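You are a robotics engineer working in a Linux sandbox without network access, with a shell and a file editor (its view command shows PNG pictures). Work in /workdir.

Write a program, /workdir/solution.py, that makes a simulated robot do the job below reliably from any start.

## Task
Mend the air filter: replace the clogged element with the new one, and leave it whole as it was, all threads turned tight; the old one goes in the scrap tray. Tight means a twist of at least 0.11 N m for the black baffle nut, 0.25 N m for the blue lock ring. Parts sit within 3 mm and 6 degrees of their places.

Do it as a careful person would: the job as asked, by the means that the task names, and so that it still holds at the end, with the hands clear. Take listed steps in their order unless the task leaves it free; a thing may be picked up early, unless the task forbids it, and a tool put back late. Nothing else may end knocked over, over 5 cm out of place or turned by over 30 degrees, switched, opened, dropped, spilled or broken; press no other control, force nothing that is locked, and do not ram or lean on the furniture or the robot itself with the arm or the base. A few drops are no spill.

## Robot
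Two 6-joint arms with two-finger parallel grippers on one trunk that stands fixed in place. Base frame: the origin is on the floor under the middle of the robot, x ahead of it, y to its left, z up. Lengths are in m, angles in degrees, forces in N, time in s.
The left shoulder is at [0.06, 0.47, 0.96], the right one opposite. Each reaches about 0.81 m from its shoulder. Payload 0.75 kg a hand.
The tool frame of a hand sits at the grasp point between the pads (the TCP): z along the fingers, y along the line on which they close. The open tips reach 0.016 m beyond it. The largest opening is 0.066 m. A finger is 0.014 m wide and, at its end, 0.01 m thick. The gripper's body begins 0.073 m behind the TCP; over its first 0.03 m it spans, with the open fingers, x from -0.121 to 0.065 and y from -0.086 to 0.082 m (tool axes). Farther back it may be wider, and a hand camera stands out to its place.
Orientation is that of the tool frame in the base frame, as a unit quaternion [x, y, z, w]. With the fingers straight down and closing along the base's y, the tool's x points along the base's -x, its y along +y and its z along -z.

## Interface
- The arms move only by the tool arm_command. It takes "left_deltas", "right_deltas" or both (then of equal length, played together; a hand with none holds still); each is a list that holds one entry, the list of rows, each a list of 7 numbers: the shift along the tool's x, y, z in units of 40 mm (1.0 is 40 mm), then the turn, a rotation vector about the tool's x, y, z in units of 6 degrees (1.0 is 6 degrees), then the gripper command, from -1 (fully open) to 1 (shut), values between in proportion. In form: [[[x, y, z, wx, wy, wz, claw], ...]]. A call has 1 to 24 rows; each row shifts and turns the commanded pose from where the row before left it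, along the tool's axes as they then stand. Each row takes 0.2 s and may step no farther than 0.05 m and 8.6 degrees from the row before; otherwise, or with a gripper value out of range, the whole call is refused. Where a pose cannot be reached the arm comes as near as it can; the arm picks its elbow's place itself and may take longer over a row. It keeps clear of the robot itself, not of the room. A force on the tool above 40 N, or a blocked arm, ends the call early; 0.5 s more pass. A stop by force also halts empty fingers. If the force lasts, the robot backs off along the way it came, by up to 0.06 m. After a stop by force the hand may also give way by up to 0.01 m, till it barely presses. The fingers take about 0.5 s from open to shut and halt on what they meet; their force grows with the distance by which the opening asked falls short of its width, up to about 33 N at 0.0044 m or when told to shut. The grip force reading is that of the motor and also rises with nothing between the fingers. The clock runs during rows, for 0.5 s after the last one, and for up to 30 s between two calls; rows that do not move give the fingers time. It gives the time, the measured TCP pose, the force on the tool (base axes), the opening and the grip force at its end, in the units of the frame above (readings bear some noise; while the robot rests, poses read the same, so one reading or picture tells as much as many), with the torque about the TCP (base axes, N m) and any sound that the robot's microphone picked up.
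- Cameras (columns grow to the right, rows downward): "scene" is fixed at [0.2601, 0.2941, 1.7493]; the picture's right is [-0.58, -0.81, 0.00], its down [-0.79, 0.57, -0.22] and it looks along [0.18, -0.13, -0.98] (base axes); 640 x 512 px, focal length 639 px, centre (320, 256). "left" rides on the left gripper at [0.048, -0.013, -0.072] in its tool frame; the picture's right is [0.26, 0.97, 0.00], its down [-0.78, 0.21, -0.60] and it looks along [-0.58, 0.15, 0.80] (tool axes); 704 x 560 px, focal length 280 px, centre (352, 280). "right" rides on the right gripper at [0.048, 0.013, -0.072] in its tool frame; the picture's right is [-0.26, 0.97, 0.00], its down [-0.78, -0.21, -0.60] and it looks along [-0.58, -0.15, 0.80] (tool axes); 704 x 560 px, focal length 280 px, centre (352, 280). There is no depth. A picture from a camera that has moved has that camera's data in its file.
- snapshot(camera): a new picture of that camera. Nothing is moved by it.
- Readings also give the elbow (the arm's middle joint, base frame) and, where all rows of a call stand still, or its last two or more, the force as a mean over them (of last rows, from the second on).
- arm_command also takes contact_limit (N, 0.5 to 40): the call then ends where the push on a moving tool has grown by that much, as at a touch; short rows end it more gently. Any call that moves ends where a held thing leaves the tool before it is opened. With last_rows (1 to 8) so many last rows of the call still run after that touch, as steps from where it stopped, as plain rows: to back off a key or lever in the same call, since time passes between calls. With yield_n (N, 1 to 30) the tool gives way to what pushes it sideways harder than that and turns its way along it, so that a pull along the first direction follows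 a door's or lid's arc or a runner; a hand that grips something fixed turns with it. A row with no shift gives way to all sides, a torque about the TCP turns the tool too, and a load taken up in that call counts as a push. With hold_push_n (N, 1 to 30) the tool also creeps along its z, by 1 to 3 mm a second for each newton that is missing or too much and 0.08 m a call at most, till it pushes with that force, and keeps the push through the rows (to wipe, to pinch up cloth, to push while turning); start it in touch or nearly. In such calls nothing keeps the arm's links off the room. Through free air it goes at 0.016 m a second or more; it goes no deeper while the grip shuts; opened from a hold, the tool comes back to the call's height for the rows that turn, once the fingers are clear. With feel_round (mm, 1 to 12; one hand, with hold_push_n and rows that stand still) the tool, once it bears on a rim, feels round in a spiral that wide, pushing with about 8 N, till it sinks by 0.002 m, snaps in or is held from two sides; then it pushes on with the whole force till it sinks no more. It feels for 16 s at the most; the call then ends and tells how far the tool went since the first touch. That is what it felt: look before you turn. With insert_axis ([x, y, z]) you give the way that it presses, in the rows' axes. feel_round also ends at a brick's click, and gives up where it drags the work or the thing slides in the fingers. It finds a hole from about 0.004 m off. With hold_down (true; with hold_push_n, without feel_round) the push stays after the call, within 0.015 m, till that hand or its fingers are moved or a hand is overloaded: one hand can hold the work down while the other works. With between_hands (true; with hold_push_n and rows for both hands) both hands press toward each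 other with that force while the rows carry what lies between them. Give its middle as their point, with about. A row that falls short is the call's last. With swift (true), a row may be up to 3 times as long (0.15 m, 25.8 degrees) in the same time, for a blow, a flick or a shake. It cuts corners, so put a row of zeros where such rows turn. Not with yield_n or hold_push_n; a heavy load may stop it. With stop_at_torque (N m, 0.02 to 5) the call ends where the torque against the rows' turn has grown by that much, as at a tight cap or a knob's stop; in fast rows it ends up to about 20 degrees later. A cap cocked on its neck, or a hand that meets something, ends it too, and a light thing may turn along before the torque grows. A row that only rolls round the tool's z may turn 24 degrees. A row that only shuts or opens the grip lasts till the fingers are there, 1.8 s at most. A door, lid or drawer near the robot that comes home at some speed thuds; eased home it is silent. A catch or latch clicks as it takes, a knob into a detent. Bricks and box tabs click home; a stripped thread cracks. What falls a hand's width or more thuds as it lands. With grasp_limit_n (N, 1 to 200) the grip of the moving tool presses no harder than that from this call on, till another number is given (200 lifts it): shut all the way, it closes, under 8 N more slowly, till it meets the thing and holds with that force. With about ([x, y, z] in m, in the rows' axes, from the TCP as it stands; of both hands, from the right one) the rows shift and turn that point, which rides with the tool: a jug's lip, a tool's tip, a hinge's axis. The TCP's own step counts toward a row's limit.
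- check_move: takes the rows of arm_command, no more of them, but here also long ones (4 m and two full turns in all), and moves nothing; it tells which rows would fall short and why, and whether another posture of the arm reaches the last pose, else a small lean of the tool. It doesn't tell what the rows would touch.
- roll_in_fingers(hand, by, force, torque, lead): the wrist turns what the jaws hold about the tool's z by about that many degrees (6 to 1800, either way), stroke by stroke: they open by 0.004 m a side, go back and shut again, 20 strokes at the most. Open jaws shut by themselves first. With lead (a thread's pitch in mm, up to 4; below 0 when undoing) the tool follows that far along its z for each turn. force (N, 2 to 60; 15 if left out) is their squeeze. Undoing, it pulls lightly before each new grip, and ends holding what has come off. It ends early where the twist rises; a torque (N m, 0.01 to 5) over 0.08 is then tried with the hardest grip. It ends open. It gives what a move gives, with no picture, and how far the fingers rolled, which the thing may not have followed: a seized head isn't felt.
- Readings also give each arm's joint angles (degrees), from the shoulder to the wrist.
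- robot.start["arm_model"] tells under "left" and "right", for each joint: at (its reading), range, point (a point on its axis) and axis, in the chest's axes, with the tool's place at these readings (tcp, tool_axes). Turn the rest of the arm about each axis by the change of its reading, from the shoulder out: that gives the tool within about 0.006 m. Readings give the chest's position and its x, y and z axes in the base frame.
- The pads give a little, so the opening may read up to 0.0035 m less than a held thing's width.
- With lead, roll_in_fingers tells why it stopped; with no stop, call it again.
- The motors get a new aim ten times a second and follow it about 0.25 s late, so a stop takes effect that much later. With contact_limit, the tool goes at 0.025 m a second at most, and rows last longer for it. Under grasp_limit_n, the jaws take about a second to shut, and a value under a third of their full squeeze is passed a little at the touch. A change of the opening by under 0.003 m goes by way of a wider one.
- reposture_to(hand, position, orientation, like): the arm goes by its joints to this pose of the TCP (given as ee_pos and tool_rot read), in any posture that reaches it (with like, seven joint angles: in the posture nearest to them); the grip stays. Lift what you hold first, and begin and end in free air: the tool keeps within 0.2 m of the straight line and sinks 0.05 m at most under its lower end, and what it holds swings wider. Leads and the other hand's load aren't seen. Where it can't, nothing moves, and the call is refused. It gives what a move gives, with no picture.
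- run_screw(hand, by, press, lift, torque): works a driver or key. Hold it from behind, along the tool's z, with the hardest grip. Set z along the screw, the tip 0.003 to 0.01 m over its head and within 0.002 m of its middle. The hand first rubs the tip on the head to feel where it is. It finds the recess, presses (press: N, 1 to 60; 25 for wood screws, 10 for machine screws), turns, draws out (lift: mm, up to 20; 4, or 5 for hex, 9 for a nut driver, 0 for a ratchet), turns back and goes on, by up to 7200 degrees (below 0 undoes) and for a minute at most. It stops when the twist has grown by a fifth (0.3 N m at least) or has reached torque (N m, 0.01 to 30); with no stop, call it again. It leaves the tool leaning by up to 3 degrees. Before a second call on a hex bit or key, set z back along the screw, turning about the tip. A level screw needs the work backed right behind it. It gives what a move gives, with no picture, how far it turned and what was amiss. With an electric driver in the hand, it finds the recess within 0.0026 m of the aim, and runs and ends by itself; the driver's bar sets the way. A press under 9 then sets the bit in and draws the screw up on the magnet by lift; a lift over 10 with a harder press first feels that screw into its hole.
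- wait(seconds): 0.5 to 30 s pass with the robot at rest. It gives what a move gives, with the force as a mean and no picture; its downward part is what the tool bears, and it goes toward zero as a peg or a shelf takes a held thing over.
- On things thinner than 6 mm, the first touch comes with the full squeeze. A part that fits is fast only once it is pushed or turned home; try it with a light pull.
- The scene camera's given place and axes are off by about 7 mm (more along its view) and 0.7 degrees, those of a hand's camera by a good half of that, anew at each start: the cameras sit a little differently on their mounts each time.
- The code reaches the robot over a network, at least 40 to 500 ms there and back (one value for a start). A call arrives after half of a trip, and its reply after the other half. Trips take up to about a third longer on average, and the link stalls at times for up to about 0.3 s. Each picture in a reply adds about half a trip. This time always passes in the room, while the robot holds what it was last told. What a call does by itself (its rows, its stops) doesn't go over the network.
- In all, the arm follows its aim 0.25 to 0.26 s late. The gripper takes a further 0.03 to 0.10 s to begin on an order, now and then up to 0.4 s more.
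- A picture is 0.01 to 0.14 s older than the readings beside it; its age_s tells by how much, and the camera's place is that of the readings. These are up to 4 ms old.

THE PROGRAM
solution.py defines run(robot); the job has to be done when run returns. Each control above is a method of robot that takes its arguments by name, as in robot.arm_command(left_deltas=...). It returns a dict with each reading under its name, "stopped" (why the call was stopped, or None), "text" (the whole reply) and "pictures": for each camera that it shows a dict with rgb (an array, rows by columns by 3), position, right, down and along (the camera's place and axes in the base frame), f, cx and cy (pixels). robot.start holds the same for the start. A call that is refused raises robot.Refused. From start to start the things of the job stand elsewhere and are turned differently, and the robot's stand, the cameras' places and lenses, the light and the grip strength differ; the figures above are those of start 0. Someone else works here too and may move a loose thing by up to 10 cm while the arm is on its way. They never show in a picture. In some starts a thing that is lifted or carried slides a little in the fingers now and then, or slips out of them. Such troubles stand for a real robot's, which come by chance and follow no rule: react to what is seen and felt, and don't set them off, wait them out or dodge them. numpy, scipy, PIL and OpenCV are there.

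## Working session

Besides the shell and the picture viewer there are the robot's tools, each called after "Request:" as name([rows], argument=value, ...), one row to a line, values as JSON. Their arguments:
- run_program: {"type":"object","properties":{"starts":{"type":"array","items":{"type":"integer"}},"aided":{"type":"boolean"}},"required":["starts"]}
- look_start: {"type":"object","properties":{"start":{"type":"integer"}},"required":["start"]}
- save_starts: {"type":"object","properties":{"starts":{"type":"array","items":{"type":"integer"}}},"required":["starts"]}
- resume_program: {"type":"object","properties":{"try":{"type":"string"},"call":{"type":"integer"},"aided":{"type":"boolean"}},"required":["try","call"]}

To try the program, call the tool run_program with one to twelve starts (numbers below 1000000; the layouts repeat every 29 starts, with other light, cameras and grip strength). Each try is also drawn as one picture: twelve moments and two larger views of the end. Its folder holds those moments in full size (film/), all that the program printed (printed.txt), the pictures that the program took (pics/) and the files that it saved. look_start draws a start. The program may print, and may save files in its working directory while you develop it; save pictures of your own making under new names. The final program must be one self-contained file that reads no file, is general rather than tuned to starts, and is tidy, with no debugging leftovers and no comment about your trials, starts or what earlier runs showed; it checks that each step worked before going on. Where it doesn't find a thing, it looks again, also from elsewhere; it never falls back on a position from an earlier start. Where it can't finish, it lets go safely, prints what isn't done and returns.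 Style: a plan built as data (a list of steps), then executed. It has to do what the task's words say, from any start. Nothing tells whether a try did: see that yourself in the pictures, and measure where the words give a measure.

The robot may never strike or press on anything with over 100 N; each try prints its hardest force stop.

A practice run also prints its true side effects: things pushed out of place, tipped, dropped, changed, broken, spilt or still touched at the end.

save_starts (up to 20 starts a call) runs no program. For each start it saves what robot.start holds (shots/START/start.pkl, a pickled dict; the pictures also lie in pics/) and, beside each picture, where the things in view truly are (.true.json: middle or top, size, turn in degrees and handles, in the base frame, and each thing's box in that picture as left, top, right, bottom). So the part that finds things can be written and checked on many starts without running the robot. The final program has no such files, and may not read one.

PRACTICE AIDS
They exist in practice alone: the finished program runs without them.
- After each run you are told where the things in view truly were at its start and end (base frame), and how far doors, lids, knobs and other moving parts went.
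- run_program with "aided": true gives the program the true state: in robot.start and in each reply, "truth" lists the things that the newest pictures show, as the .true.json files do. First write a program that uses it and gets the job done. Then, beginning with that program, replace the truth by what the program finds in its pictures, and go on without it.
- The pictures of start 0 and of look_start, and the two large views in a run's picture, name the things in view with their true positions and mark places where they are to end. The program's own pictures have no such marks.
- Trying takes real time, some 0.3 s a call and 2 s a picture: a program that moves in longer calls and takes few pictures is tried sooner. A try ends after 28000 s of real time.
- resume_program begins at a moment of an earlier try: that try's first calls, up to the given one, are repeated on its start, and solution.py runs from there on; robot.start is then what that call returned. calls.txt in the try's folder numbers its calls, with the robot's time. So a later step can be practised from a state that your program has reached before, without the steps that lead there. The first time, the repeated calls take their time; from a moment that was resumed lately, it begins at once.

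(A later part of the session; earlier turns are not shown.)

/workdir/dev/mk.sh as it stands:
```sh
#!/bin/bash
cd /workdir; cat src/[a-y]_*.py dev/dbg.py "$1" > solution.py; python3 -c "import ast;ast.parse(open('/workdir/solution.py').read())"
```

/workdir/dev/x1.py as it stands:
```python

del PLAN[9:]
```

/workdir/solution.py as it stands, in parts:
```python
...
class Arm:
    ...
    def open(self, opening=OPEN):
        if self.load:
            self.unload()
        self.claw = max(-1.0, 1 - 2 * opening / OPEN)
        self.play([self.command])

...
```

```bash
cd /workdir; cp dev/solution_055.py solution.py; md5sum solution.py; cat src/[a-y]_*.py | md5sum; grep -c "open(" solution.py; grep -n "pickle\|truth\|import os" solution.py
```

```text
c94eab05d662189fd0db844379231322  solution.py
c94eab05d662189fd0db844379231322  -
8
```

Request:
run_program(starts=[648,649,650,651,652,653,654,655,656,657,658,659])

```text
start 648: the program ran to its end; ended at 787 s after 429 calls; force stops 0; side effects: none; picture: runs/058_start648/film.png
truly, at the start (base frame, m): yellow swirl ring middle [0.315, 0.08, 0.796], turned -90.0 degrees; new element middle [0.377, 0.182, 0.755], turned -170.0 degrees; clear filter bowl middle [0.315, 0.08, 0.831], turned -90.0 degrees; black baffle nut middle [0.315, 0.08, 0.836], turned -90.0 degrees; blue lock ring middle [0.315, 0.08, 0.797], turned -90.0 degrees; clogged element middle [0.315, 0.08, 0.814], turned -90.0 degrees; filter scrap top [0.397, 0.345, 0.744], turned -78.0 degrees; scrap tray middle [0.397, 0.345, 0.754], turned -78.0 degrees; leaflet middle [0.657, 0.055, 0.873], turned -84.0 degrees
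truly, at the end (base frame, m): new element middle [0.315, 0.08, 0.814], turned -170.0 degrees; clear filter bowl middle [0.316, 0.08, 0.831], turned -88.0 degrees; black baffle nut middle [0.315, 0.08, 0.836], turned 44.0 degrees; blue lock ring middle [0.315, 0.08, 0.797], turned 154.0 degrees; clogged element middle [0.401, 0.345, 0.759], turned -45.0 degrees; filter scrap top [0.397, 0.345, 0.744], turned -78.0 degrees; blue abrasive flap middle [0.345, -0.494, 0.766], turned 0.0 degrees; red abrasive flap middle [0.409, -0.494, 0.766], turned 0.0 degrees; green abrasive flap middle [0.281, -0.494, 0.766], turned 0.0 degrees; red abrasive flap middle [0.345, -0.54, 0.766], turned 0.0 degrees; scrap tray middle [0.397, 0.345, 0.754], turned -78.0 degrees; blue abrasive flap middle [0.409, -0.54, 0.766], turned 0.0 degrees; blue abrasive flap middle [0.281, -0.54, 0.766], turned 0.0 degrees; cream flap holder middle [0.345, -0.54, 0.747], turned -90.0 degrees; green abrasive flap middle [0.345, -0.586, 0.766], turned 0.0 degrees; green abrasive flap middle [0.409, -0.586, 0.766], turned 0.0 degrees
The filter is mended and the clogged element is in the scrap tray.

start 649: the program ran to its end; ended at 972 s after 535 calls; force stops 0; side effects: none; picture: runs/058_start649/film.png
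truly, at the start (base frame, m): yellow swirl ring middle [0.415, 0.18, 0.796], turned -90.0 degrees; new element middle [0.403, -0.086, 0.755], turned -47.0 degrees; clear filter bowl middle [0.415, 0.18, 0.831], turned -90.0 degrees; black baffle nut middle [0.415, 0.18, 0.836], turned -90.0 degrees; blue lock ring middle [0.415, 0.18, 0.797], turned -90.0 degrees; clogged element middle [0.415, 0.18, 0.814], turned -90.0 degrees; filter scrap top [0.481, 0.361, 0.744], turned -90.0 degrees
truly, at the end (base frame, m): blue lock ring middle [0.415, 0.18, 0.797], turned 87.0 degrees; clogged element middle [0.483, 0.358, 0.759], turned -60.0 degrees; filter scrap top [0.481, 0.361, 0.744], turned -90.0 degrees; green abrasive flap middle [0.381, -0.394, 0.766], turned 0.0 degrees; blue abrasive flap middle [0.381, -0.44, 0.766], turned 0.0 degrees; red abrasive flap middle [0.381, -0.486, 0.766], turned 0.0 degrees; blue abrasive flap middle [0.445, -0.394, 0.766], turned 0.0 degrees; red abrasive flap middle [0.445, -0.44, 0.766], turned 0.0 degrees; green abrasive flap middle [0.445, -0.486, 0.766], turned 0.0 degrees; cream flap holder middle [0.445, -0.44, 0.747], turned -90.0 degrees; red abrasive flap middle [0.509, -0.394, 0.766], turned 0.0 degrees; blue abrasive flap middle [0.509, -0.44, 0.766], turned 0.0 degrees; scrap tray middle [0.481, 0.361, 0.754], turned -90.0 degrees; green abrasive flap middle [0.509, -0.486, 0.766], turned 0.0 degrees
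The filter is mended and the clogged element is in the scrap tray.

start 650: the program ran to its end; ended at 2933 s after 1213 calls; force stops 0; side effects: none; picture: runs/058_start650/film.png
truly, at the start (base frame, m): yellow swirl ring middle [0.315, 0.08, 0.796], turned -90.0 degrees; new element middle [0.407, 0.06, 0.755], turned 43.0 degrees; clear filter bowl middle [0.315, 0.08, 0.831], turned -90.0 degrees; black baffle nut middle [0.315, 0.08, 0.836], turned -90.0 degrees; blue lock ring middle [0.315, 0.08, 0.797], turned -90.0 degrees; clogged element middle [0.315, 0.08, 0.814], turned -90.0 degrees; filter scrap top [0.376, 0.272, 0.744], turned -70.0 degrees; scrap tray middle [0.376, 0.272, 0.754], turned -70.0 degrees; leaflet middle [0.642, -0.049, 0.873], turned -108.0 degrees
truly, at the end (base frame, m): yellow swirl ring middle [0.315, 0.08, 0.796], turned -90.0 degrees; new element middle [0.315, 0.08, 0.814], turned 43.0 degrees; clear filter bowl middle [0.419, 0.12, 0.768], turned -15.0 degrees; black baffle nut middle [0.315, 0.08, 0.836], turned 6.0 degrees; blue lock ring middle [0.416, 0.109, 0.752], turned -72.0 degrees; clogged element middle [0.375, 0.269, 0.759], turned -45.0 degrees; filter scrap top [0.376, 0.272, 0.744], turned -70.0 degrees; blue abrasive flap middle [0.345, -0.494, 0.766], turned 0.0 degrees; red abrasive flap middle [0.409, -0.494, 0.766], turned 0.0 degrees; green abrasive flap middle [0.281, -0.494, 0.766], turned 0.0 degrees; red abrasive flap middle [0.345, -0.54, 0.766], turned 0.0 degrees; blue abrasive flap middle [0.409, -0.54, 0.766], turned 0.0 degrees; blue abrasive flap middle [0.281, -0.54, 0.766], turned 0.0 degrees; cream flap holder middle [0.345, -0.54, 0.747], turned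 -90.0 degrees; green abrasive flap middle [0.345, -0.586, 0.766], turned 0.0 degrees; scrap tray middle [0.376, 0.272, 0.754], turned -70.0 degrees
Trying to set the bowl and its ring aside: the bowl slipped out of the fingers.
Trying to set the bowl and its ring aside: the bowl is nowhere to be seen.
Trying to put the bowl and its ring back: the bowl is nowhere to be seen.
Trying to put the bowl and its ring back: the bowl is nowhere to be seen.
Trying to put the bowl and its ring back: the bowl is nowhere to be seen.
Trying to put the bowl and its ring back: the bowl is nowhere to be seen.
Trying to put the bowl and its ring back: the bowl is nowhere to be seen.
Not done: put the bowl and its ring back; turn the lock ring tight; see that the clogged element still lies in the scrap tray; take the hands clear.

start 651: the program ran to its end; ended at 890 s after 471 calls; force stops 0; side effects: none; picture: runs/058_start651/film.png
truly, at the start (base frame, m): yellow swirl ring middle [0.365, 0.08, 0.796], turned -90.0 degrees; new element middle [0.292, -0.081, 0.755], turned -171.0 degrees; clear filter bowl middle [0.365, 0.08, 0.831], turned -90.0 degrees; black baffle nut middle [0.365, 0.08, 0.836], turned -90.0 degrees; blue lock ring middle [0.365, 0.08, 0.797], turned -90.0 degrees; clogged element middle [0.365, 0.08, 0.814], turned -90.0 degrees; filter scrap top [0.38, 0.316, 0.744], turned -121.0 degrees; scrap tray middle [0.38, 0.316, 0.754], turned -121.0 degrees; leaflet middle [0.749, 0.214, 0.873], turned -84.0 degrees
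truly, at the end (base frame, m): clogged element middle [0.381, 0.315, 0.759], turned -75.0 degrees; filter scrap top [0.38, 0.316, 0.744], turned -121.0 degrees; green abrasive flap middle [0.331, -0.494, 0.766], turned 0.0 degrees; blue abrasive flap middle [0.395, -0.494, 0.766], turned 0.0 degrees; red abrasive flap middle [0.459, -0.494, 0.766], turned 0.0 degrees; scrap tray middle [0.38, 0.316, 0.754], turned -121.0 degrees; blue abrasive flap middle [0.331, -0.54, 0.766], turned 0.0 degrees; red abrasive flap middle [0.395, -0.54, 0.766], turned 0.0 degrees; blue abrasive flap middle [0.459, -0.54, 0.766], turned 0.0 degrees; cream flap holder middle [0.395, -0.54, 0.747], turned -90.0 degrees; red abrasive flap middle [0.331, -0.586, 0.766], turned 0.0 degrees; green abrasive flap middle [0.395, -0.586, 0.766], turned 0.0 degrees; green abrasive flap middle [0.459, -0.586, 0.766], turned 0.0 degrees
The filter is mended and the clogged element is in the scrap tray.

start 652: the program ran to its end; ended at 987 s after 452 calls; force stops 0; side effects: none; picture: runs/058_start652/film.png
truly, at the start (base frame, m): yellow swirl ring middle [0.415, 0.13, 0.796], turned -90.0 degrees; new element middle [0.375, 0.04, 0.755], turned 125.0 degrees; clear filter bowl middle [0.415, 0.13, 0.831], turned -90.0 degrees; black baffle nut middle [0.415, 0.13, 0.836], turned -90.0 degrees; blue lock ring middle [0.415, 0.13, 0.797], turned -90.0 degrees; clogged element middle [0.415, 0.13, 0.814], turned -90.0 degrees; filter scrap top [0.497, 0.355, 0.744], turned -97.0 degrees; scrap tray middle [0.497, 0.355, 0.754], turned -97.0 degrees
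truly, at the end (base frame, m): clear filter bowl middle [0.415, 0.129, 0.831], turned -91.0 degrees; black baffle nut middle [0.415, 0.13, 0.836], turned 12.0 degrees; blue lock ring middle [0.415, 0.13, 0.797], turned 130.0 degrees; clogged element middle [0.499, 0.355, 0.759], turned -60.0 degrees; filter scrap top [0.497, 0.355, 0.744], turned -97.0 degrees; green abrasive flap middle [0.381, -0.444, 0.766], turned 0.0 degrees; blue abrasive flap middle [0.381, -0.49, 0.766], turned 0.0 degrees; blue abrasive flap middle [0.445, -0.444, 0.766], turned 0.0 degrees; red abrasive flap middle [0.445, -0.49, 0.766], turned 0.0 degrees; red abrasive flap middle [0.381, -0.536, 0.766], turned 0.0 degrees; green abrasive flap middle [0.445, -0.536, 0.766], turned 0.0 degrees; cream flap holder middle [0.445, -0.49, 0.747], turned -90.0 degrees; red abrasive flap middle [0.509, -0.444, 0.766], turned 0.0 degrees; blue abrasive flap middle [0.509, -0.49, 0.766], turned 0.0 degrees; scrap tray middle [0.497, 0.355, 0.754], turned -97.0 degrees; green abrasive flap middle [0.509, -0.536, 0.766], turned 0.0 degrees
The filter is mended and the clogged element is in the scrap tray.

start 653: the program ran to its end; ended at 899 s after 423 calls; force stops 0; side effects: none; picture: runs/058_start653/film.png
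truly, at the start (base frame, m): yellow swirl ring middle [0.415, 0.08, 0.796], turned -90.0 degrees; new element middle [0.453, 0.252, 0.755], turned 78.0 degrees; clear filter bowl middle [0.415, 0.08, 0.831], turned -90.0 degrees; black baffle nut middle [0.415, 0.08, 0.836], turned -90.0 degrees; blue lock ring middle [0.415, 0.08, 0.797], turned -90.0 degrees; clogged element middle [0.415, 0.08, 0.814], turned -90.0 degrees; filter scrap top [0.345, 0.321, 0.744], turned -118.0 degrees; leaflet middle [0.647, 0.089, 0.873], turned -82.0 degrees; scrap tray middle [0.345, 0.321, 0.754], turned -118.0 degrees
truly, at the end (base frame, m): yellow swirl ring middle [0.415, 0.08, 0.796], turned -90.0 degrees; new element middle [0.415, 0.08, 0.814], turned 88.0 degrees; clear filter bowl middle [0.416, 0.08, 0.831], turned -90.0 degrees; black baffle nut middle [0.415, 0.08, 0.836], turned 84.0 degrees; blue lock ring middle [0.415, 0.08, 0.797], turned -174.0 degrees; clogged element middle [0.346, 0.32, 0.759], turned -75.0 degrees; filter scrap top [0.345, 0.321, 0.744], turned -118.0 degrees; green abrasive flap middle [0.381, -0.494, 0.766], turned 0.0 degrees; blue abrasive flap middle [0.445, -0.494, 0.766], turned 0.0 degrees; blue abrasive flap middle [0.381, -0.54, 0.766], turned 0.0 degrees; scrap tray middle [0.345, 0.321, 0.754], turned -118.0 degrees; red abrasive flap middle [0.445, -0.54, 0.766], turned 0.0 degrees; red abrasive flap middle [0.509, -0.494, 0.766], turned 0.0 degrees; red abrasive flap middle [0.381, -0.586, 0.766], turned 0.0 degrees; cream flap holder middle [0.445, -0.54, 0.747], turned -90.0 degrees; green abrasive flap middle [0.445, -0.586, 0.766], turned 0.0 degrees
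The filter is mended and the clogged element is in the scrap tray.

start 654: the program ran to its end; ended at 812 s after 450 calls; force stops 0; side effects: none; picture: runs/058_start654/film.png
truly, at the start (base frame, m): yellow swirl ring middle [0.415, 0.13, 0.796], turned -90.0 degrees; new element middle [0.294, -0.058, 0.755], turned -55.0 degrees; clear filter bowl middle [0.415, 0.13, 0.831], turned -90.0 degrees; black baffle nut middle [0.415, 0.13, 0.836], turned -90.0 degrees; blue lock ring middle [0.415, 0.13, 0.797], turned -90.0 degrees; clogged element middle [0.415, 0.13, 0.814], turned -90.0 degrees; filter scrap top [0.334, 0.284, 0.744], turned -69.0 degrees; scrap tray middle [0.334, 0.284, 0.754], turned -69.0 degrees; leaflet middle [0.678, 0.029, 0.873], turned -94.0 degrees
truly, at the end (base frame, m): new element middle [0.415, 0.13, 0.814], turned -55.0 degrees; clear filter bowl middle [0.415, 0.13, 0.831], turned -90.0 degrees; black baffle nut middle [0.415, 0.13, 0.836], turned 93.0 degrees; blue lock ring middle [0.415, 0.13, 0.797], turned 94.0 degrees; clogged element middle [0.334, 0.286, 0.759], turned -60.0 degrees; filter scrap top [0.334, 0.284, 0.744], turned -69.0 degrees; green abrasive flap middle [0.381, -0.444, 0.766], turned 0.0 degrees; blue abrasive flap middle [0.381, -0.49, 0.766], turned 0.0 degrees; blue abrasive flap middle [0.445, -0.444, 0.766], turned 0.0 degrees; red abrasive flap middle [0.381, -0.536, 0.766], turned 0.0 degrees; red abrasive flap middle [0.445, -0.49, 0.766], turned 0.0 degrees; green abrasive flap middle [0.445, -0.536, 0.766], turned 0.0 degrees; cream flap holder middle [0.445, -0.49, 0.747], turned -90.0 degrees; red abrasive flap middle [0.509, -0.444, 0.766],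 turned 0.0 degrees; blue abrasive flap middle [0.509, -0.49, 0.766], turned 0.0 degrees; scrap tray middle [0.334, 0.284, 0.754], turned -69.0 degrees
The filter is mended and the clogged element is in the scrap tray.

start 655: the program ran to its end; ended at 945 s after 566 calls; force stops 0; side effects: none; picture: runs/058_start655/film.png
truly, at the start (base frame, m): yellow swirl ring middle [0.465, 0.08, 0.796], turned -90.0 degrees; new element middle [0.485, -0.096, 0.755], turned -11.0 degrees; clear filter bowl middle [0.465, 0.08, 0.831], turned -90.0 degrees; black baffle nut middle [0.465, 0.08, 0.836], turned -90.0 degrees; blue lock ring middle [0.465, 0.08, 0.797], turned -90.0 degrees; clogged element middle [0.465, 0.08, 0.814], turned -90.0 degrees; filter scrap top [0.516, 0.344, 0.744], turned -72.0 degrees; scrap tray middle [0.516, 0.344, 0.754], turned -72.0 degrees; leaflet middle [0.734, 0.201, 0.873], turned -100.0 degrees
truly, at the end (base frame, m): new element middle [0.465, 0.08, 0.814], turned -11.0 degrees; clear filter bowl middle [0.465, 0.08, 0.831], turned -91.0 degrees; black baffle nut middle [0.465, 0.08, 0.836], turned -2.0 degrees; blue lock ring middle [0.465, 0.08, 0.797], turned 134.0 degrees; clogged element middle [0.516, 0.336, 0.759], turned -60.0 degrees; filter scrap top [0.516, 0.344, 0.744], turned -72.0 degrees; green abrasive flap middle [0.431, -0.494, 0.766], turned 0.0 degrees; blue abrasive flap middle [0.431, -0.54, 0.766], turned 0.0 degrees; blue abrasive flap middle [0.495, -0.494, 0.766], turned 0.0 degrees; red abrasive flap middle [0.495, -0.54, 0.766], turned 0.0 degrees; red abrasive flap middle [0.431, -0.586, 0.766], turned 0.0 degrees; scrap tray middle [0.516, 0.344, 0.754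], turned -72.0 degrees; cream flap holder middle [0.495, -0.54, 0.747], turned -90.0 degrees; red abrasive flap middle [0.559, -0.494, 0.766], turned 0.0 degrees; green abrasive flap middle [0.495, -0.586, 0.766], turned 0.0 degrees; blue abrasive flap middle [0.559, -0.54, 0.766], turned 0.0 degrees
Trying to put the baffle nut on the stud: the baffle nut does not go down onto its seat.
The filter is mended and the clogged element is in the scrap tray.

start 656: the program ran to its end; ended at 876 s after 487 calls; force stops 0; side effects: none; picture: runs/058_start656/film.png
truly, at the start (base frame, m): yellow swirl ring middle [0.415, 0.08, 0.796], turned -90.0 degrees; new element middle [0.456, -0.107, 0.755], turned 76.0 degrees; clear filter bowl middle [0.415, 0.08, 0.831], turned -90.0 degrees; black baffle nut middle [0.415, 0.08, 0.836], turned -90.0 degrees; blue lock ring middle [0.415, 0.08, 0.797], turned -90.0 degrees; clogged element middle [0.415, 0.08, 0.814], turned -90.0 degrees; filter scrap top [0.456, 0.263, 0.744], turned -77.0 degrees; scrap tray middle [0.456, 0.263, 0.754], turned -77.0 degrees; leaflet middle [0.672, 0.22, 0.873], turned -82.0 degrees
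truly, at the end (base frame, m): new element middle [0.415, 0.079, 0.814], turned 87.0 degrees; clear filter bowl middle [0.415, 0.08, 0.831], turned -91.0 degrees; black baffle nut middle [0.415, 0.08, 0.836], turned 46.0 degrees; blue lock ring middle [0.415, 0.08, 0.797], turned 72.0 degrees; clogged element middle [0.46, 0.26, 0.759], turned -180.0 degrees; filter scrap top [0.456, 0.263, 0.744], turned -77.0 degrees; green abrasive flap middle [0.381, -0.494, 0.766], turned 0.0 degrees; blue abrasive flap middle [0.445, -0.494, 0.766], turned 0.0 degrees; blue abrasive flap middle [0.381, -0.54, 0.766], turned 0.0 degrees; red abrasive flap middle [0.445, -0.54, 0.766], turned 0.0 degrees; red abrasive flap middle [0.509, -0.494, 0.766], turned 0.0 degrees; red abrasive flap middle [0.381, -0.586, 0.766], turned 0.0 degrees; cream flap holder middle [0.445, -0.54, 0.747], turned -90.0 degrees; green abrasive flap middle [0.445, -0.586, 0.766], turned 0.0 degrees; blue abrasive flap middle [0.509, -0.54, 0.766], turned 0.0 degrees; scrap tray middle [0.456, 0.263, 0.754], turned -77.0 degrees
The filter is mended and the clogged element is in the scrap tray.

start 657: the program ran to its end; ended at 948 s after 467 calls; force stops 0; side effects: none; picture: runs/058_start657/film.png
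truly, at the start (base frame, m): yellow swirl ring middle [0.415, 0.08, 0.796], turned -90.0 degrees; new element middle [0.385, -0.173, 0.755], turned -164.0 degrees; clear filter bowl middle [0.415, 0.08, 0.831], turned -90.0 degrees; black baffle nut middle [0.415, 0.08, 0.836], turned -90.0 degrees; blue lock ring middle [0.415, 0.08, 0.797], turned -90.0 degrees; clogged element middle [0.415, 0.08, 0.814], turned -90.0 degrees; filter scrap top [0.371, 0.308, 0.744], turned -124.0 degrees; scrap tray middle [0.371, 0.308, 0.754], turned -124.0 degrees; leaflet middle [0.642, 0.086, 0.873], turned -93.0 degrees
truly, at the end (base frame, m): yellow swirl ring middle [0.415, 0.08, 0.796], turned -90.0 degrees; new element middle [0.415, 0.081, 0.814], turned -165.0 degrees; clear filter bowl middle [0.415, 0.08, 0.831], turned -90.0 degrees; black baffle nut middle [0.415, 0.08, 0.836], turned -3.0 degrees; blue lock ring middle [0.415, 0.08, 0.797], turned 131.0 degrees; clogged element middle [0.372, 0.308, 0.759], turned -44.0 degrees; filter scrap top [0.372, 0.308, 0.744], turned -125.0 degrees; green abrasive flap middle [0.381, -0.494, 0.766], turned 0.0 degrees; blue abrasive flap middle [0.445, -0.494, 0.766], turned 0.0 degrees; blue abrasive flap middle [0.381, -0.54, 0.766], turned 0.0 degrees; scrap tray middle [0.372, 0.308, 0.754], turned -125.0 degrees; red abrasive flap middle [0.445, -0.54, 0.766], turned 0.0 degrees; red abrasive flap middle [0.509, -0.494, 0.766], turned 0.0 degrees; red abrasive flap middle [0.381, -0.586, 0.766], turned 0.0 degrees; cream flap holder middle [0.445, -0.54, 0.747], turned -90.0 degrees; green abrasive flap middle [0.445, -0.586, 0.766], turned 0.0 degrees
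The filter is mended and the clogged element is in the scrap tray.

start 658: the program ran to its end; ended at 898 s after 490 calls; force stops 0; side effects: none; picture: runs/058_start658/film.png
truly, at the start (base frame, m): yellow swirl ring middle [0.365, 0.13, 0.796], turned -90.0 degrees; new element middle [0.368, -0.044, 0.755], turned -29.0 degrees; clear filter bowl middle [0.365, 0.13, 0.831], turned -90.0 degrees; black baffle nut middle [0.365, 0.13, 0.836], turned -90.0 degrees; blue lock ring middle [0.365, 0.13, 0.797], turned -90.0 degrees; clogged element middle [0.365, 0.13, 0.814], turned -90.0 degrees; filter scrap top [0.311, 0.392, 0.744], turned -92.0 degrees; scrap tray middle [0.311, 0.392, 0.754], turned -92.0 degrees; leaflet middle [0.623, 0.022, 0.873], turned -102.0 degrees
truly, at the end (base frame, m): clear filter bowl middle [0.364, 0.13, 0.831], turned -91.0 degrees; black baffle nut middle [0.365, 0.13, 0.836], turned 40.0 degrees; blue lock ring middle [0.365, 0.13, 0.797], turned 146.0 degrees; clogged element middle [0.313, 0.391, 0.759], turned -60.0 degrees; filter scrap top [0.312, 0.392, 0.744], turned -92.0 degrees; green abrasive flap middle [0.331, -0.444, 0.766], turned 0.0 degrees; blue abrasive flap middle [0.395, -0.444, 0.766], turned 0.0 degrees; blue abrasive flap middle [0.331, -0.49, 0.766], turned 0.0 degrees; red abrasive flap middle [0.395, -0.49, 0.766], turned 0.0 degrees; scrap tray middle [0.312, 0.392, 0.754], turned -92.0 degrees; red abrasive flap middle [0.459, -0.444, 0.766], turned 0.0 degrees; red abrasive flap middle [0.331, -0.536, 0.766], turned 0.0 degrees; green abrasive flap middle [0.395, -0.536, 0.766], turned 0.0 degrees; blue abrasive flap middle [0.459, -0.49, 0.766],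 turned 0.0 degrees; cream flap holder middle [0.395, -0.49, 0.747], turned -90.0 degrees; green abrasive flap middle [0.459, -0.536, 0.766], turned 0.0 degrees
The filter is mended and the clogged element is in the scrap tray.

start 659: the program ran to its end; ended at 1012 s after 613 calls; force stops 0; side effects: none; picture: runs/058_start659/film.png
truly, at the start (base frame, m): yellow swirl ring middle [0.465, 0.08, 0.796], turned -90.0 degrees; new element middle [0.484, -0.104, 0.755], turned 168.0 degrees; clear filter bowl middle [0.465, 0.08, 0.831], turned -90.0 degrees; black baffle nut middle [0.465, 0.08, 0.836], turned -90.0 degrees; blue lock ring middle [0.465, 0.08, 0.797], turned -90.0 degrees; clogged element middle [0.465, 0.08, 0.814], turned -90.0 degrees; filter scrap top [0.459, 0.346, 0.744], turned -77.0 degrees; scrap tray middle [0.459, 0.346, 0.754], turned -77.0 degrees; leaflet middle [0.678, 0.045, 0.873], turned -82.0 degrees
truly, at the end (base frame, m): yellow swirl ring middle [0.465, 0.08, 0.796], turned -90.0 degrees; new element middle [0.465, 0.08, 0.814], turned 153.0 degrees; clear filter bowl middle [0.465, 0.08, 0.831], turned -91.0 degrees; black baffle nut middle [0.465, 0.08, 0.836], turned 107.0 degrees; blue lock ring middle [0.465, 0.08, 0.797], turned 130.0 degrees; clogged element middle [0.463, 0.347, 0.759], turned -60.0 degrees; filter scrap top [0.459, 0.346, 0.744], turned -77.0 degrees; green abrasive flap middle [0.431, -0.494, 0.766], turned 0.0 degrees; blue abrasive flap middle [0.431, -0.54, 0.766], turned 0.0 degrees; blue abrasive flap middle [0.495, -0.494, 0.766], turned 0.0 degrees; scrap tray middle [0.459, 0.346, 0.754], turned -77.0 degrees; red abrasive flap middle [0.495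, -0.54, 0.766], turned 0.0 degrees; red abrasive flap middle [0.431, -0.586, 0.766], turned 0.0 degrees; cream flap holder middle [0.495, -0.54, 0.747], turned -90.0 degrees; red abrasive flap middle [0.559, -0.494, 0.766], turned 0.0 degrees; green abrasive flap middle [0.495, -0.586, 0.766], turned 0.0 degrees
Trying to put the baffle nut on the stud: the baffle nut does not go down onto its seat.
The filter is mended and the clogged element is in the scrap tray.
```

```bash
cd /workdir; grep -v "arm_command$\|snapshot$" runs/058_start650/calls.txt | head; ls runs/058_start650/pics/*.png | xargs -n1 basename | sed 's/_left.png/L/;s/_right.png/R/' | head -45 | tr '\n' ' '; ls runs/058_start650/film; python3 - <<'EOF'
from PIL import Image, ImageDraw
import glob
a=sorted(glob.glob('runs/058_start650/pics/*.png'),key=lambda p:int(p.split('/')[-1].split('_')[0]))
a=a[19:31]
W=Image.new('RGB',(352*4,280*3))
for i,p in enumerate(a):
    m=Image.open(p).convert('RGB').resize((352,280)); ImageDraw.Draw(m).text((4,4),p.split('/')[-1],fill='red'); W.paste(m,((i%4)*352,(i//4)*280))
W.save('/tmp/650.png')
EOF
```

```text
000L 000R 000_scene.png 004R 005R 006R 009R 012R 016L 017L 018L 021L 023L 028L 030L 033L 040L 048L 056L 065L 073L 078L 082L 084L 088L 096L 099L 1001R 1004L 1007L 1010L 1013L 1016R 1019R 101L 1024L 1027L 1030R 1033R 1041L 1043L 1045L 1048L 104L 1051L 00_0s.png
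01_79s.png
02_134s.png
03_268s.png
04_533s.png
05_733s.png
06_1016s.png
07_1257s.png
08_1730s.png
09_2369s.png
10_2632s.png
11_2933s.png
```

View /tmp/650.png

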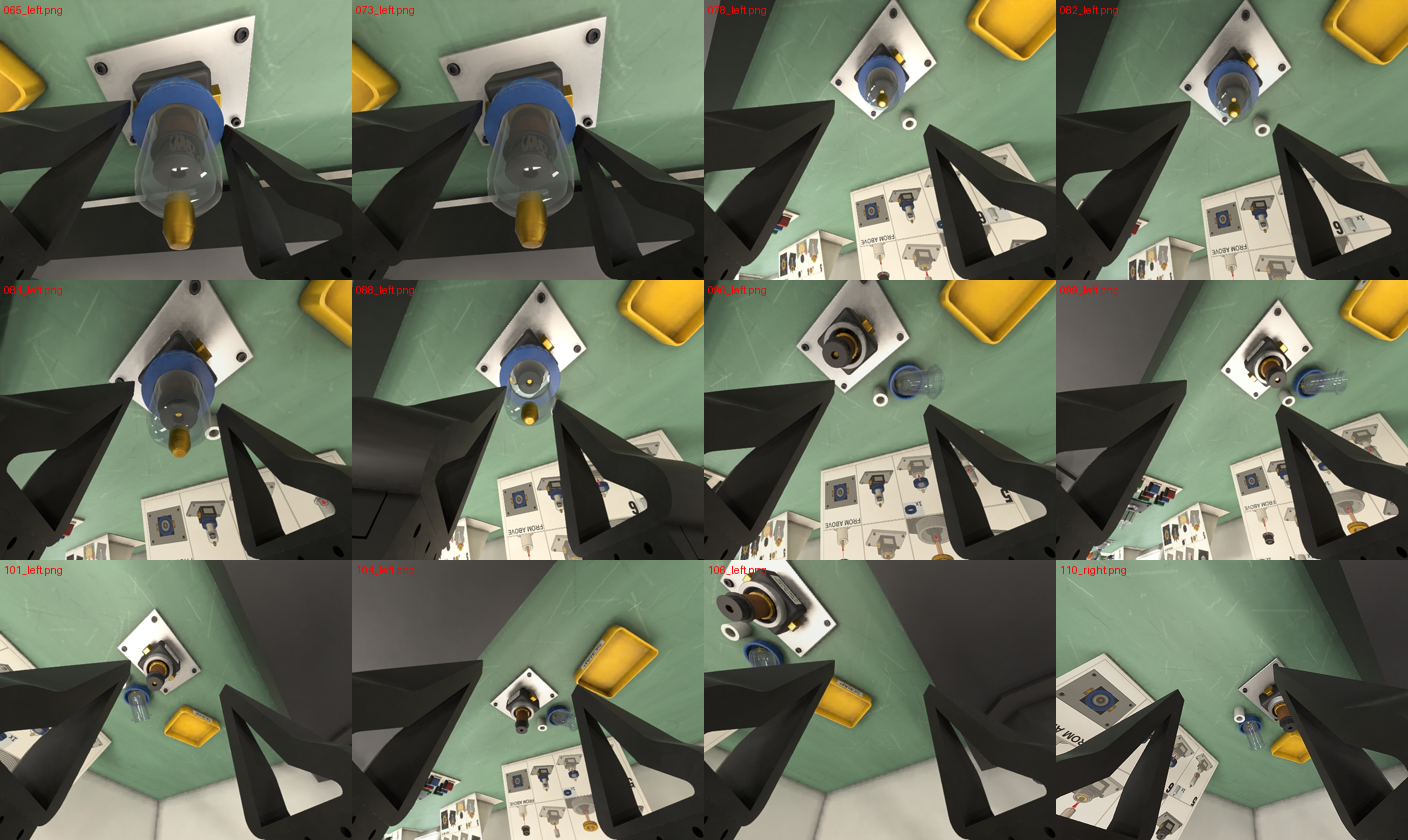

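```bash
cd /workdir; bash dev/mk.sh dev/x1.py; grep -l "does not go down" runs/*/printed.txt
```

```text
runs/021_start3/printed.txt
runs/058_start655/printed.txt
runs/058_start659/printed.txt
```

Request:
run_program(starts=[655,659], aided=true)

```text
start 655: the program ran to its end; ended at 643 s after 382 calls; force stops 0; side effects: none; picture: runs/059_start655/film.png
truly, at the start (base frame, m): yellow swirl ring middle [0.465, 0.08, 0.796], turned -90.0 degrees; new element middle [0.485, -0.096, 0.755], turned -11.0 degrees; clear filter bowl middle [0.465, 0.08, 0.831], turned -90.0 degrees; black baffle nut middle [0.465, 0.08, 0.836], turned -90.0 degrees; blue lock ring middle [0.465, 0.08, 0.797], turned -90.0 degrees; clogged element middle [0.465, 0.08, 0.814], turned -90.0 degrees; filter scrap top [0.516, 0.344, 0.744], turned -72.0 degrees; scrap tray middle [0.516, 0.344, 0.754], turned -72.0 degrees; leaflet middle [0.734, 0.201, 0.873], turned -100.0 degrees
truly, at the end (base frame, m): yellow swirl ring middle [0.465, 0.08, 0.796], turned -90.0 degrees; new element middle [0.465, 0.08, 0.814], turned -12.0 degrees; black baffle nut middle [0.465, 0.08, 0.842], turned 75.0 degrees; clogged element middle [0.516, 0.339, 0.759], turned -60.0 degrees; filter scrap top [0.516, 0.344, 0.744], turned -72.0 degrees; green abrasive flap middle [0.431, -0.494, 0.766], turned 0.0 degrees; leaflet middle [0.734, 0.201, 0.873], turned -100.0 degrees; blue abrasive flap middle [0.431, -0.54, 0.766], turned 0.0 degrees; scrap tray middle [0.516, 0.344, 0.754], turned -72.0 degrees; blue abrasive flap middle [0.495, -0.494, 0.766], turned 0.0 degrees; red abrasive flap middle [0.495, -0.54, 0.766], turned 0.0 degrees; red abrasive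 flap middle [0.431, -0.586, 0.766], turned 0.0 degrees; cream flap holder middle [0.495, -0.54, 0.747], turned -90.0 degrees; red abrasive flap middle [0.559, -0.494, 0.766], turned 0.0 degrees; green abrasive flap middle [0.495, -0.586, 0.766], turned 0.0 degrees; blue abrasive flap middle [0.559, -0.54, 0.766], turned 0.0 degrees
Trying to put the new element on the filter: the new element does not go down onto its seat.
The filter is mended and the clogged element is in the scrap tray.

start 659: the program ran to its end; ended at 602 s after 354 calls; force stops 0; side effects: none; picture: runs/059_start659/film.png
truly, at the start (base frame, m): yellow swirl ring middle [0.465, 0.08, 0.796], turned -90.0 degrees; new element middle [0.484, -0.104, 0.755], turned 168.0 degrees; clear filter bowl middle [0.465, 0.08, 0.831], turned -90.0 degrees; black baffle nut middle [0.465, 0.08, 0.836], turned -90.0 degrees; blue lock ring middle [0.465, 0.08, 0.797], turned -90.0 degrees; clogged element middle [0.465, 0.08, 0.814], turned -90.0 degrees; filter scrap top [0.459, 0.346, 0.744], turned -77.0 degrees; scrap tray middle [0.459, 0.346, 0.754], turned -77.0 degrees; leaflet middle [0.678, 0.045, 0.873], turned -82.0 degrees
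truly, at the end (base frame, m): yellow swirl ring middle [0.465, 0.08, 0.796], turned -90.0 degrees; new element middle [0.465, 0.08, 0.814], turned 153.0 degrees; clear filter bowl middle [0.383, 0.197, 0.779], turned -45.0 degrees; black baffle nut middle [0.465, 0.08, 0.842], turned 68.0 degrees; blue lock ring middle [0.383, 0.197, 0.748], turned 10.0 degrees; clogged element middle [0.46, 0.344, 0.759], turned -60.0 degrees; filter scrap top [0.459, 0.346, 0.744], turned -77.0 degrees; leaflet middle [0.678, 0.045, 0.873], turned -82.0 degrees; green abrasive flap middle [0.431, -0.494, 0.766], turned 0.0 degrees; blue abrasive flap middle [0.431, -0.54, 0.766], turned 0.0 degrees; blue abrasive flap middle [0.495, -0.494, 0.766], turned 0.0 degrees; scrap tray middle [0.459, 0.346, 0.754], turned -77.0 degrees; red abrasive flap middle [0.495, -0.54, 0.766], turned 0.0 degrees; red abrasive flap middle [0.431, -0.586, 0.766], turned 0.0 degrees; cream flap holder middle [0.495, -0.54, 0.747], turned -90.0 degrees; red abrasive flap middle [0.559, -0.494, 0.766], turned 0.0 degrees
The filter is mended and the clogged element is in the scrap tray.
```

```bash
cd /workdir; cp dev/solution_055.py solution.py; for s in 655 659; do d=$(ls -d runs/*_start$s | tail -1); echo == $d; grep "height" $d/dbg.txt | tail -5 | cut -c1-130; sed -n '/STEP 8/,$p' $d/dbg.txt | grep -v "text:" | cut -c1-170 | tail -22; done
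```

```text
== runs/059_start655
238/125   #28 height 94.7  TRUE [0.0, 0.0] foot 93 tilt 0 yaw -38.0
252/132   #29 height 95.5  TRUE [0.0, 0.0] foot 94 tilt 0 yaw -101.0
264/138   #30 height 96.4  TRUE [0.0, 0.0] foot 95 tilt 0 yaw -164.0
276/144   #31 height 96.8  TRUE [0.0, 0.0] foot 95 tilt 0 yaw 135.0
290/151   #32 height 96.8  TRUE [0.0, 0.0] foot 95 tilt 0 yaw 72.0
584/341 STEP 8 put the baffle nut on the stud real 999
590/345   #89 sight baffle nut True [-88.0, 277.6, 2.6] tilt 0.6  TRUE [-87.0, 278.0] foot 0 tilt 0 yaw 103.0
594/348   #90 sight baffle nut True [-88.0, 278.0, 1.6] tilt 1.1  TRUE [-87.0, 278.0] foot 0 tilt 0 yaw 103.0
603/354   #91 sight baffle nut True [-87.7, 278.1, 1.0] tilt 1.2  TRUE [-87.0, 278.0] foot 0 tilt 0 yaw 103.0
605/355    shut l [-87.1, 278.1, 22.9] lean 0.4 q6 20.8 lag [0.0, 0.0, 0.0, 0.2, 0.3, -0.1] op 21.3 19.3 Tz 0.0 
608/357   #92 hold [0.7, -0.1, 22.0] 0.4 s 1.00 at [-86.2, 277.0, 33.3] tilt 1.2  TRUE [-85.0, 277.0] foot 32 tilt 0 yaw 103.0
608/357  pick baffle nut left True [-85.7, 277.9, 21.2] yaw -0 lean 0
614/360   #93 hold [0.7, -0.0, 22.0] 0.6 s 0.90 at [0.1, -0.0, 120.7] tilt 1.0  TRUE [1.0, 1.0] foot 119 tilt 1 yaw 73.0
625/368   #94 hold [0.8, -0.0, 22.0] 0.6 s 0.97 at [0.5, 0.3, 111.9] tilt 0.2  TRUE [1.0, 1.0] foot 110 tilt 1 yaw 72.0
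632/373   #95 hold [0.7, 0.0, 22.2] 0.4 s 0.97 at [-0.6, 0.1, 108.2] tilt 0.4  TRUE [0.0, 0.0] foot 106 tilt 1 yaw 72.0
638/377   press aim [0.9, -0.1, 118.9] l [1.0, -0.6, 118.2] lean 1.0 q6 13.8 lag [0.1, 0.3, -0.1, 0.1, 0.1, -0.2] op 21.1 18.9 Tz 0.0 
638/378   #96 hold [1.0, 0.1, 22.1] 1.1 s 1.00 at [0.0, -0.3, 96.0] tilt 1.1  TRUE [0.0, 0.0] foot 95 tilt 0 yaw 75.0
643/382   #97 sight baffle nut True [-0.2, -0.0, 97.2] tilt 1.3  TRUE [0.0, 0.0] foot 95 tilt 0 yaw 75.0
643/382 STEP 9 end real 1096
643/382 {'new element': ([0.465, 0.08, 0.814], 0), 'black baffle nut': ([0.465, 0.08, 0.842], 0), 'blue lock ring': ([0.389, 0.221, 0.748], 0), 'clogged element': ([0.516
643/382 END real 1096
== runs/059_start659
253/138   #28 height 94.6  TRUE [0.0, 0.0] foot 93 tilt 0 yaw -41.0
266/145   #29 height 95.5  TRUE [0.0, 0.0] foot 94 tilt 0 yaw -110.0
282/154   #30 height 96.4  TRUE [0.0, 0.0] foot 95 tilt 0 yaw -175.0
302/165   #31 height 96.6  TRUE [0.0, 0.0] foot 95 tilt 0 yaw 122.0
318/174   #32 height 96.7  TRUE [0.0, 0.0] foot 95 tilt 0 yaw 61.0
528/303 STEP 8 put the baffle nut on the stud real 847
536/307   #65 sight baffle nut True [-71.8, 400.0, 1.3] tilt 0.5  TRUE [-70.0, 401.0] foot 0 tilt 0 yaw 140.0
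541/310   #66 sight baffle nut True [-72.3, 399.4, 0.5] tilt 0.9  TRUE [-70.0, 401.0] foot 0 tilt 0 yaw 140.0
546/314   #67 sight baffle nut True [-72.1, 399.5, 0.1] tilt 1.2  TRUE [-70.0, 401.0] foot 0 tilt 0 yaw 140.0
548/315    shut l [-72.0, 399.0, 21.6] lean 0.1 q6 -1.1 lag [0.0, 0.0, 0.0, -0.1, 0.1, 0.2] op 21.5 17.2 Tz 0.05 
551/317   #68 hold [-0.2, -0.1, 21.7] 0.2 s 1.00 at [-71.5, 399.7, 30.2] tilt 0.5  TRUE [-69.0, 401.0] foot 31 tilt 0 yaw 140.0
551/317  pick baffle nut left True [-70.6, 399.4, 21.1] yaw -0 lean 0
558/320   #69 hold [-0.2, -0.1, 21.6] 0.6 s 0.93 at [1.4, 6.1, 125.1] tilt 1.4  TRUE [2.0, 6.0] foot 123 tilt 1 yaw 65.0
563/324   #70 hold [-0.2, -0.1, 21.6] 0.6 s 0.93 at [0.7, 0.4, 112.7] tilt 0.5  TRUE [1.0, 0.0] foot 111 tilt 1 yaw 65.0
566/327   #71 hold [-0.2, 0.0, 21.7] 0.6 s 0.98 at [0.2, 0.2, 107.2] tilt 0.4  TRUE [1.0, 0.0] foot 105 tilt 1 yaw 64.0
572/330   press aim [0.4, 0.1, 118.3] l [0.3, -0.1, 119.8] lean 1.2 q6 -32.0 lag [0.0, 0.1, 0.5, 0.0, -0.6, 0.2] op 21.4 19.4 Tz 0.0 
572/331   #72 hold [0.2, 0.1, 21.5] 1.6 s 1.00 at [-0.1, 0.2, 98.3] tilt 1.0  TRUE [0.0, 0.0] foot 97 tilt 0 yaw 67.0
575/333   #73 hold [0.2, 0.1, 21.5] 1.3 s 0.98 at [-1.6, 1.4, 106.8] tilt 0.4  TRUE [-1.0, 1.0] foot 105 tilt 1 yaw 67.0
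580/337   #74 hold [0.3, 0.1, 21.5] 1.1 s 1.00 at [-0.7, -0.2, 113.4] tilt 0.4  TRUE [0.0, -1.0] foot 111 tilt 1 yaw 67.0
582/339   #75 hold [0.2, 0.1, 21.6] 1.2 s 1.00 at [-0.1, -0.7, 106.8] tilt 0.1  TRUE [1.0, -1.0] foot 105 tilt 1 yaw 67.0
598/349   press aim [0.7, -0.5, 118.3] l [0.2, 0.1, 117.6] lean 2.4 q6 -32.0 lag [-0.0, 0.0, 0.5, 0.0, -0.8, 0.1] op 21.4 20.0 Tz -0.02 
598/350   #76 hold [0.0, 0.2, 21.5] 2.2 s 1.00 at [-0.5, 0.5, 96.1] tilt 0.8  TRUE [0.0, 0.0] foot 95 tilt 0 yaw 67.0
602/354   #77 sight baffle nut True [-0.6, 0.4, 96.7] tilt 0.9  TRUE [0.0, 0.0] foot 95 tilt 0 yaw 68.0
602/354 STEP 9 end real 977
602/354 {'new element': ([0.465, 0.08, 0.814], 0), 'black baffle nut': ([0.465, 0.08, 0.842], 0), 'blue lock ring': ([0.383, 0.197, 0.748], 0), 'clogged element': ([0.46,
602/354 END real 977
```

```bash
cd /workdir; md5sum solution.py; sed -n '/STEP 7/,/STEP 8/p' runs/059_start655/dbg.txt | grep -v "text:" | grep -A1 "press aim\|TROUBLE" | grep -v "^--" | cut -c1-175 | tail -22; grep -h -A1 "press aim" runs/057_*/dbg.txt | grep -v "^--" | cut -c1-150 | grep -B1 "at \[-\?[0-2]\.., -\?[0-2]\.., \(9\|6\|5\)" | grep -v "^--" | head -24
```

```text
c94eab05d662189fd0db844379231322  solution.py
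423/230   press aim [-127.8, -63.9, 29.2] r [-126.5, -63.4, 31.2] lean 0.6 q6 -64.5 lag [-0.0, 0.5, -0.0, 0.3, -0.1, 0.1] op 23.9 18.0 Tz 0.01 
427/234   #55 sight new element True [-126.5, -63.1, 2.4] tilt 0.3  TRUE [-126.0, -63.0] foot 0 tilt 0 yaw -56.0
478/263   press aim [-0.9, -0.7, 88.6] l [-0.1, -0.8, 92.0] lean 0.4 q6 75.5 lag [-0.1, 0.4, -0.0, -0.0, -0.1, -0.0] op 23.5 17.6 Tz 0.04 
478/264   #63 hold [-0.7, -0.0, 28.2] 0.7 s 0.97 at [0.7, -0.5, 63.8] tilt 1.1  TRUE [0.0, 0.0] foot 63 tilt 0 yaw -11.0
492/273   press aim [-0.9, -0.7, 88.6] l [-0.5, -0.5, 92.0] lean 0.4 q6 75.6 lag [-0.0, 0.4, -0.0, 0.1, -0.2, -0.1] op 23.5 17.2 Tz -0.06 
492/274   #67 hold [-0.7, 0.0, 28.2] 0.6 s 0.96 at [0.3, -0.2, 63.8] tilt 1.0  TRUE [0.0, 0.0] foot 63 tilt 0 yaw -11.0
506/283   press aim [0.6, -0.7, 88.6] l [0.2, -0.3, 92.2] lean 0.3 q6 75.2 lag [0.0, 0.5, -0.2, 0.0, -0.2, 0.1] op 23.5 17.4 Tz 0.0 
506/284   #71 hold [-0.7, 0.0, 28.2] 0.8 s 1.00 at [0.9, 0.0, 64.0] tilt 1.0  TRUE [1.0, 0.0] foot 63 tilt 0 yaw -11.0
519/293   press aim [-2.4, -0.7, 88.6] l [-1.5, -0.1, 90.4] lean 0.5 q6 75.5 lag [-0.1, 0.3, -0.1, 0.1, 0.1, 0.0] op 23.5 17.2 Tz -0.03 
519/294   #75 hold [-0.7, 0.0, 28.1] 0.8 s 0.94 at [-0.6, 0.2, 62.2] tilt 1.3  TRUE [-1.0, 0.0] foot 61 tilt 0 yaw -11.0
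538/306   press aim [-0.9, 0.8, 88.6] l [-0.9, 0.1, 90.4] lean 0.4 q6 75.3 lag [0.0, 0.2, 0.0, -0.0, -0.1, 0.0] op 23.5 17.5 Tz -0.02 
538/307   #79 hold [-0.7, 0.0, 28.1] 0.9 s 0.92 at [-0.2, 0.4, 62.3] tilt 1.2  TRUE [0.0, 0.0] foot 61 tilt 0 yaw -11.0
557/320   press aim [-0.9, -2.2, 88.6] l [-0.0, -1.2, 93.1] lean 0.5 q6 75.6 lag [-0.1, 0.6, -0.2, 0.1, -0.2, -0.1] op 23.5 17.8 Tz 0.02 
557/321   #83 hold [-0.7, 0.1, 28.3] 0.7 s 0.98 at [0.8, -0.8, 64.8] tilt 1.1  TRUE [0.0, -1.0] foot 64 tilt 0 yaw -11.0
561/322 TROUBLE the new element does not go down onto its seat
565/326  recovered
580/336   press aim [-0.9, -0.7, 88.6] l [-0.3, -0.5, 88.5] lean 0.5 q6 75.3 lag [-0.1, 0.4, -0.1, -0.1, -0.1, 0.1] op 23.5 17.0 Tz -0.03 
580/337   #87 hold [-0.7, 0.1, 28.2] 0.7 s 0.95 at [0.5, -0.2, 60.2] tilt 1.0  TRUE [0.0, 0.0] foot 59 tilt 0 yaw -12.0
428/236   press aim [-0.8, 0.2, 87.1] l [-0.2, 0.2, 87.5] lean 0.5 q6 27.9 lag [-0.0, 0.2, 0.1, 0.1, -0.2, 0.0] op 23.9 18.3 Tz 0.01 
428/237   #56 hold [-1.1, 0.1, 28.1] 0.7 s 0.91 at [0.7, -0.1, 59.4] tilt 0.4  TRUE [0.0, 0.0] foot 59 tilt 0 yaw -29.0
489/275   press aim [0.2, -0.2, 122.3] l [0.0, -0.0, 121.4] lean 0.3 q6 -2.2 lag [-0.0, 0.2, 0.1, -0.0, -0.3, 0.1] op 21.1 17.9 Tz 0.01 
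489/276   #65 hold [0.1, 0.1, 25.9] -0.2 s 0.98 at [-0.0, 0.1, 95.5] tilt 0.5  TRUE [0.0, 0.0] foot 95 tilt 0 yaw 98.0
742/427   press aim [-1.5, 0.7, 104.7] l [-0.8, 0.7, 104.0] lean 0.3 q6 -1.3 lag [-0.1, 0.4, -0.3, -0.1, 0.3, 0.1] op 36.2 20.0 Tz -0.02 
742/428   #86 hold [-1.0, 0.2, 52.7] 0.4 s 0.82 at [0.3, 0.4, 51.3] tilt 0.7  TRUE [0.0, 0.0] foot 54 tilt 0 yaw -22.0
490/254   press aim [0.4, -0.0, 86.1] l [1.0, -0.7, 86.8] lean 0.3 q6 43.7 lag [-0.0, 0.2, 0.2, -0.1, -0.2, 0.0] op 24.3 19.4 Tz 0.0 
490/255   #64 hold [0.4, 0.1, 26.9] 0.3 s 0.93 at [0.7, -0.7, 59.9] tilt 0.5  TRUE [0.0, -1.0] foot 59 tilt 0 yaw -121.0
549/290   press aim [-0.0, 0.4, 119.4] l [2.2, -0.5, 122.4] lean 0.7 q6 -2.0 lag [-0.1, 0.1, 0.5, 0.1, -0.1, 0.0] op 22.1 18.2 Tz -0.01 
549/291   #73 hold [0.0, 0.1, 22.9] -3.2 s 1.00 at [2.1, -0.5, 99.5] tilt 3.3  TRUE [3.0, -1.0] foot 98 tilt 3 yaw 41.0
577/308   press aim [-0.6, 1.1, 119.4] l [0.1, 0.7, 121.5] lean 3.7 q6 -2.7 lag [0.0, 0.2, 0.1, 0.1, -0.0, -0.0] op 22.1 18.1 Tz -0.01 
577/309   #77 hold [0.1, 0.2, 22.9] -4.0 s 1.00 at [0.8, -0.5, 98.6] tilt 0.4  TRUE [1.0, -1.0] foot 97 tilt 1 yaw 41.0
590/318   press aim [0.8, 1.3, 119.5] l [1.0, 0.9, 122.3] lean 4.2 q6 -3.1 lag [0.0, 0.3, 0.2, 0.1, -0.3, 0.1] op 22.1 17.8 Tz -0.03 
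590/319   #81 hold [0.2, 0.1, 22.9] -4.3 s 1.00 at [1.7, -0.4, 99.5] tilt 0.4  TRUE [2.0, -1.0] foot 98 tilt 1 yaw 40.0
615/334   press aim [-2.2, 1.3, 119.5] l [-1.6, 1.6, 118.7] lean 4.4 q6 -2.8 lag [-0.0, 0.3, 0.0, 0.1, -0.1, -0.1] op 22.1 18.0 Tz 0.0 
615/335   #85 hold [0.3, 0.2, 22.9] -4.4 s 0.98 at [-0.8, 0.4, 95.9] tilt 0.3  TRUE [0.0, 0.0] foot 95 tilt 0 yaw 40.0
901/497   press aim [-1.9, 1.1, 104.3] l [-1.9, 0.5, 103.4] lean 0.2 q6 -1.3 lag [0.0, 0.3, -0.0, -0.1, -0.1, -0.2] op 36.4 17.9 Tz 0.03 
901/498   #106 hold [-2.0, 0.9, 51.9] 0.9 s 0.79 at [0.1, -0.1, 51.5] tilt 1.2  TRUE [0.0, 0.0] foot 54 tilt 0 yaw -46.0
487/262   press aim [-0.7, -0.6, 87.0] l [0.0, -0.4, 86.7] lean 0.6 q6 80.7 lag [-0.1, 0.3, -0.0, 0.0, -0.1, 0.1] op 23.6 18.4 Tz 0.03 
487/263   #63 hold [-0.5, 0.1, 27.1] 0.4 s 0.95 at [0.7, -0.1, 59.6] tilt 1.0  TRUE [0.0, 0.0] foot 59 tilt 0 yaw 162.0
542/297   press aim [0.6, -0.1, 119.1] l [0.4, 0.2, 118.7] lean 1.4 q6 4.4 lag [0.0, 0.2, 0.2, 0.1, -0.5, -0.1] op 21.2 17.6 Tz 0.01 
542/298   #72 hold [0.1, 0.1, 22.4] 2.2 s 1.00 at [-0.2, 0.3, 96.3] tilt 1.2  TRUE [0.0, 0.0] foot 95 tilt 0 yaw 61.0
807/449   press aim [-0.9, 0.7, 103.1] l [-0.5, 0.2, 104.0] lean 0.5 q6 5.8 lag [0.0, 0.3, 0.1, 0.0, -0.1, -0.1] op 36.7 17.2 Tz 0.0 
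807/450   #93 hold [-0.6, -0.2, 50.5] 1.1 s 0.94 at [0.2, -0.2, 53.5] tilt 1.5  TRUE [0.0, 0.0] foot 54 tilt 0 yaw -40.0
```

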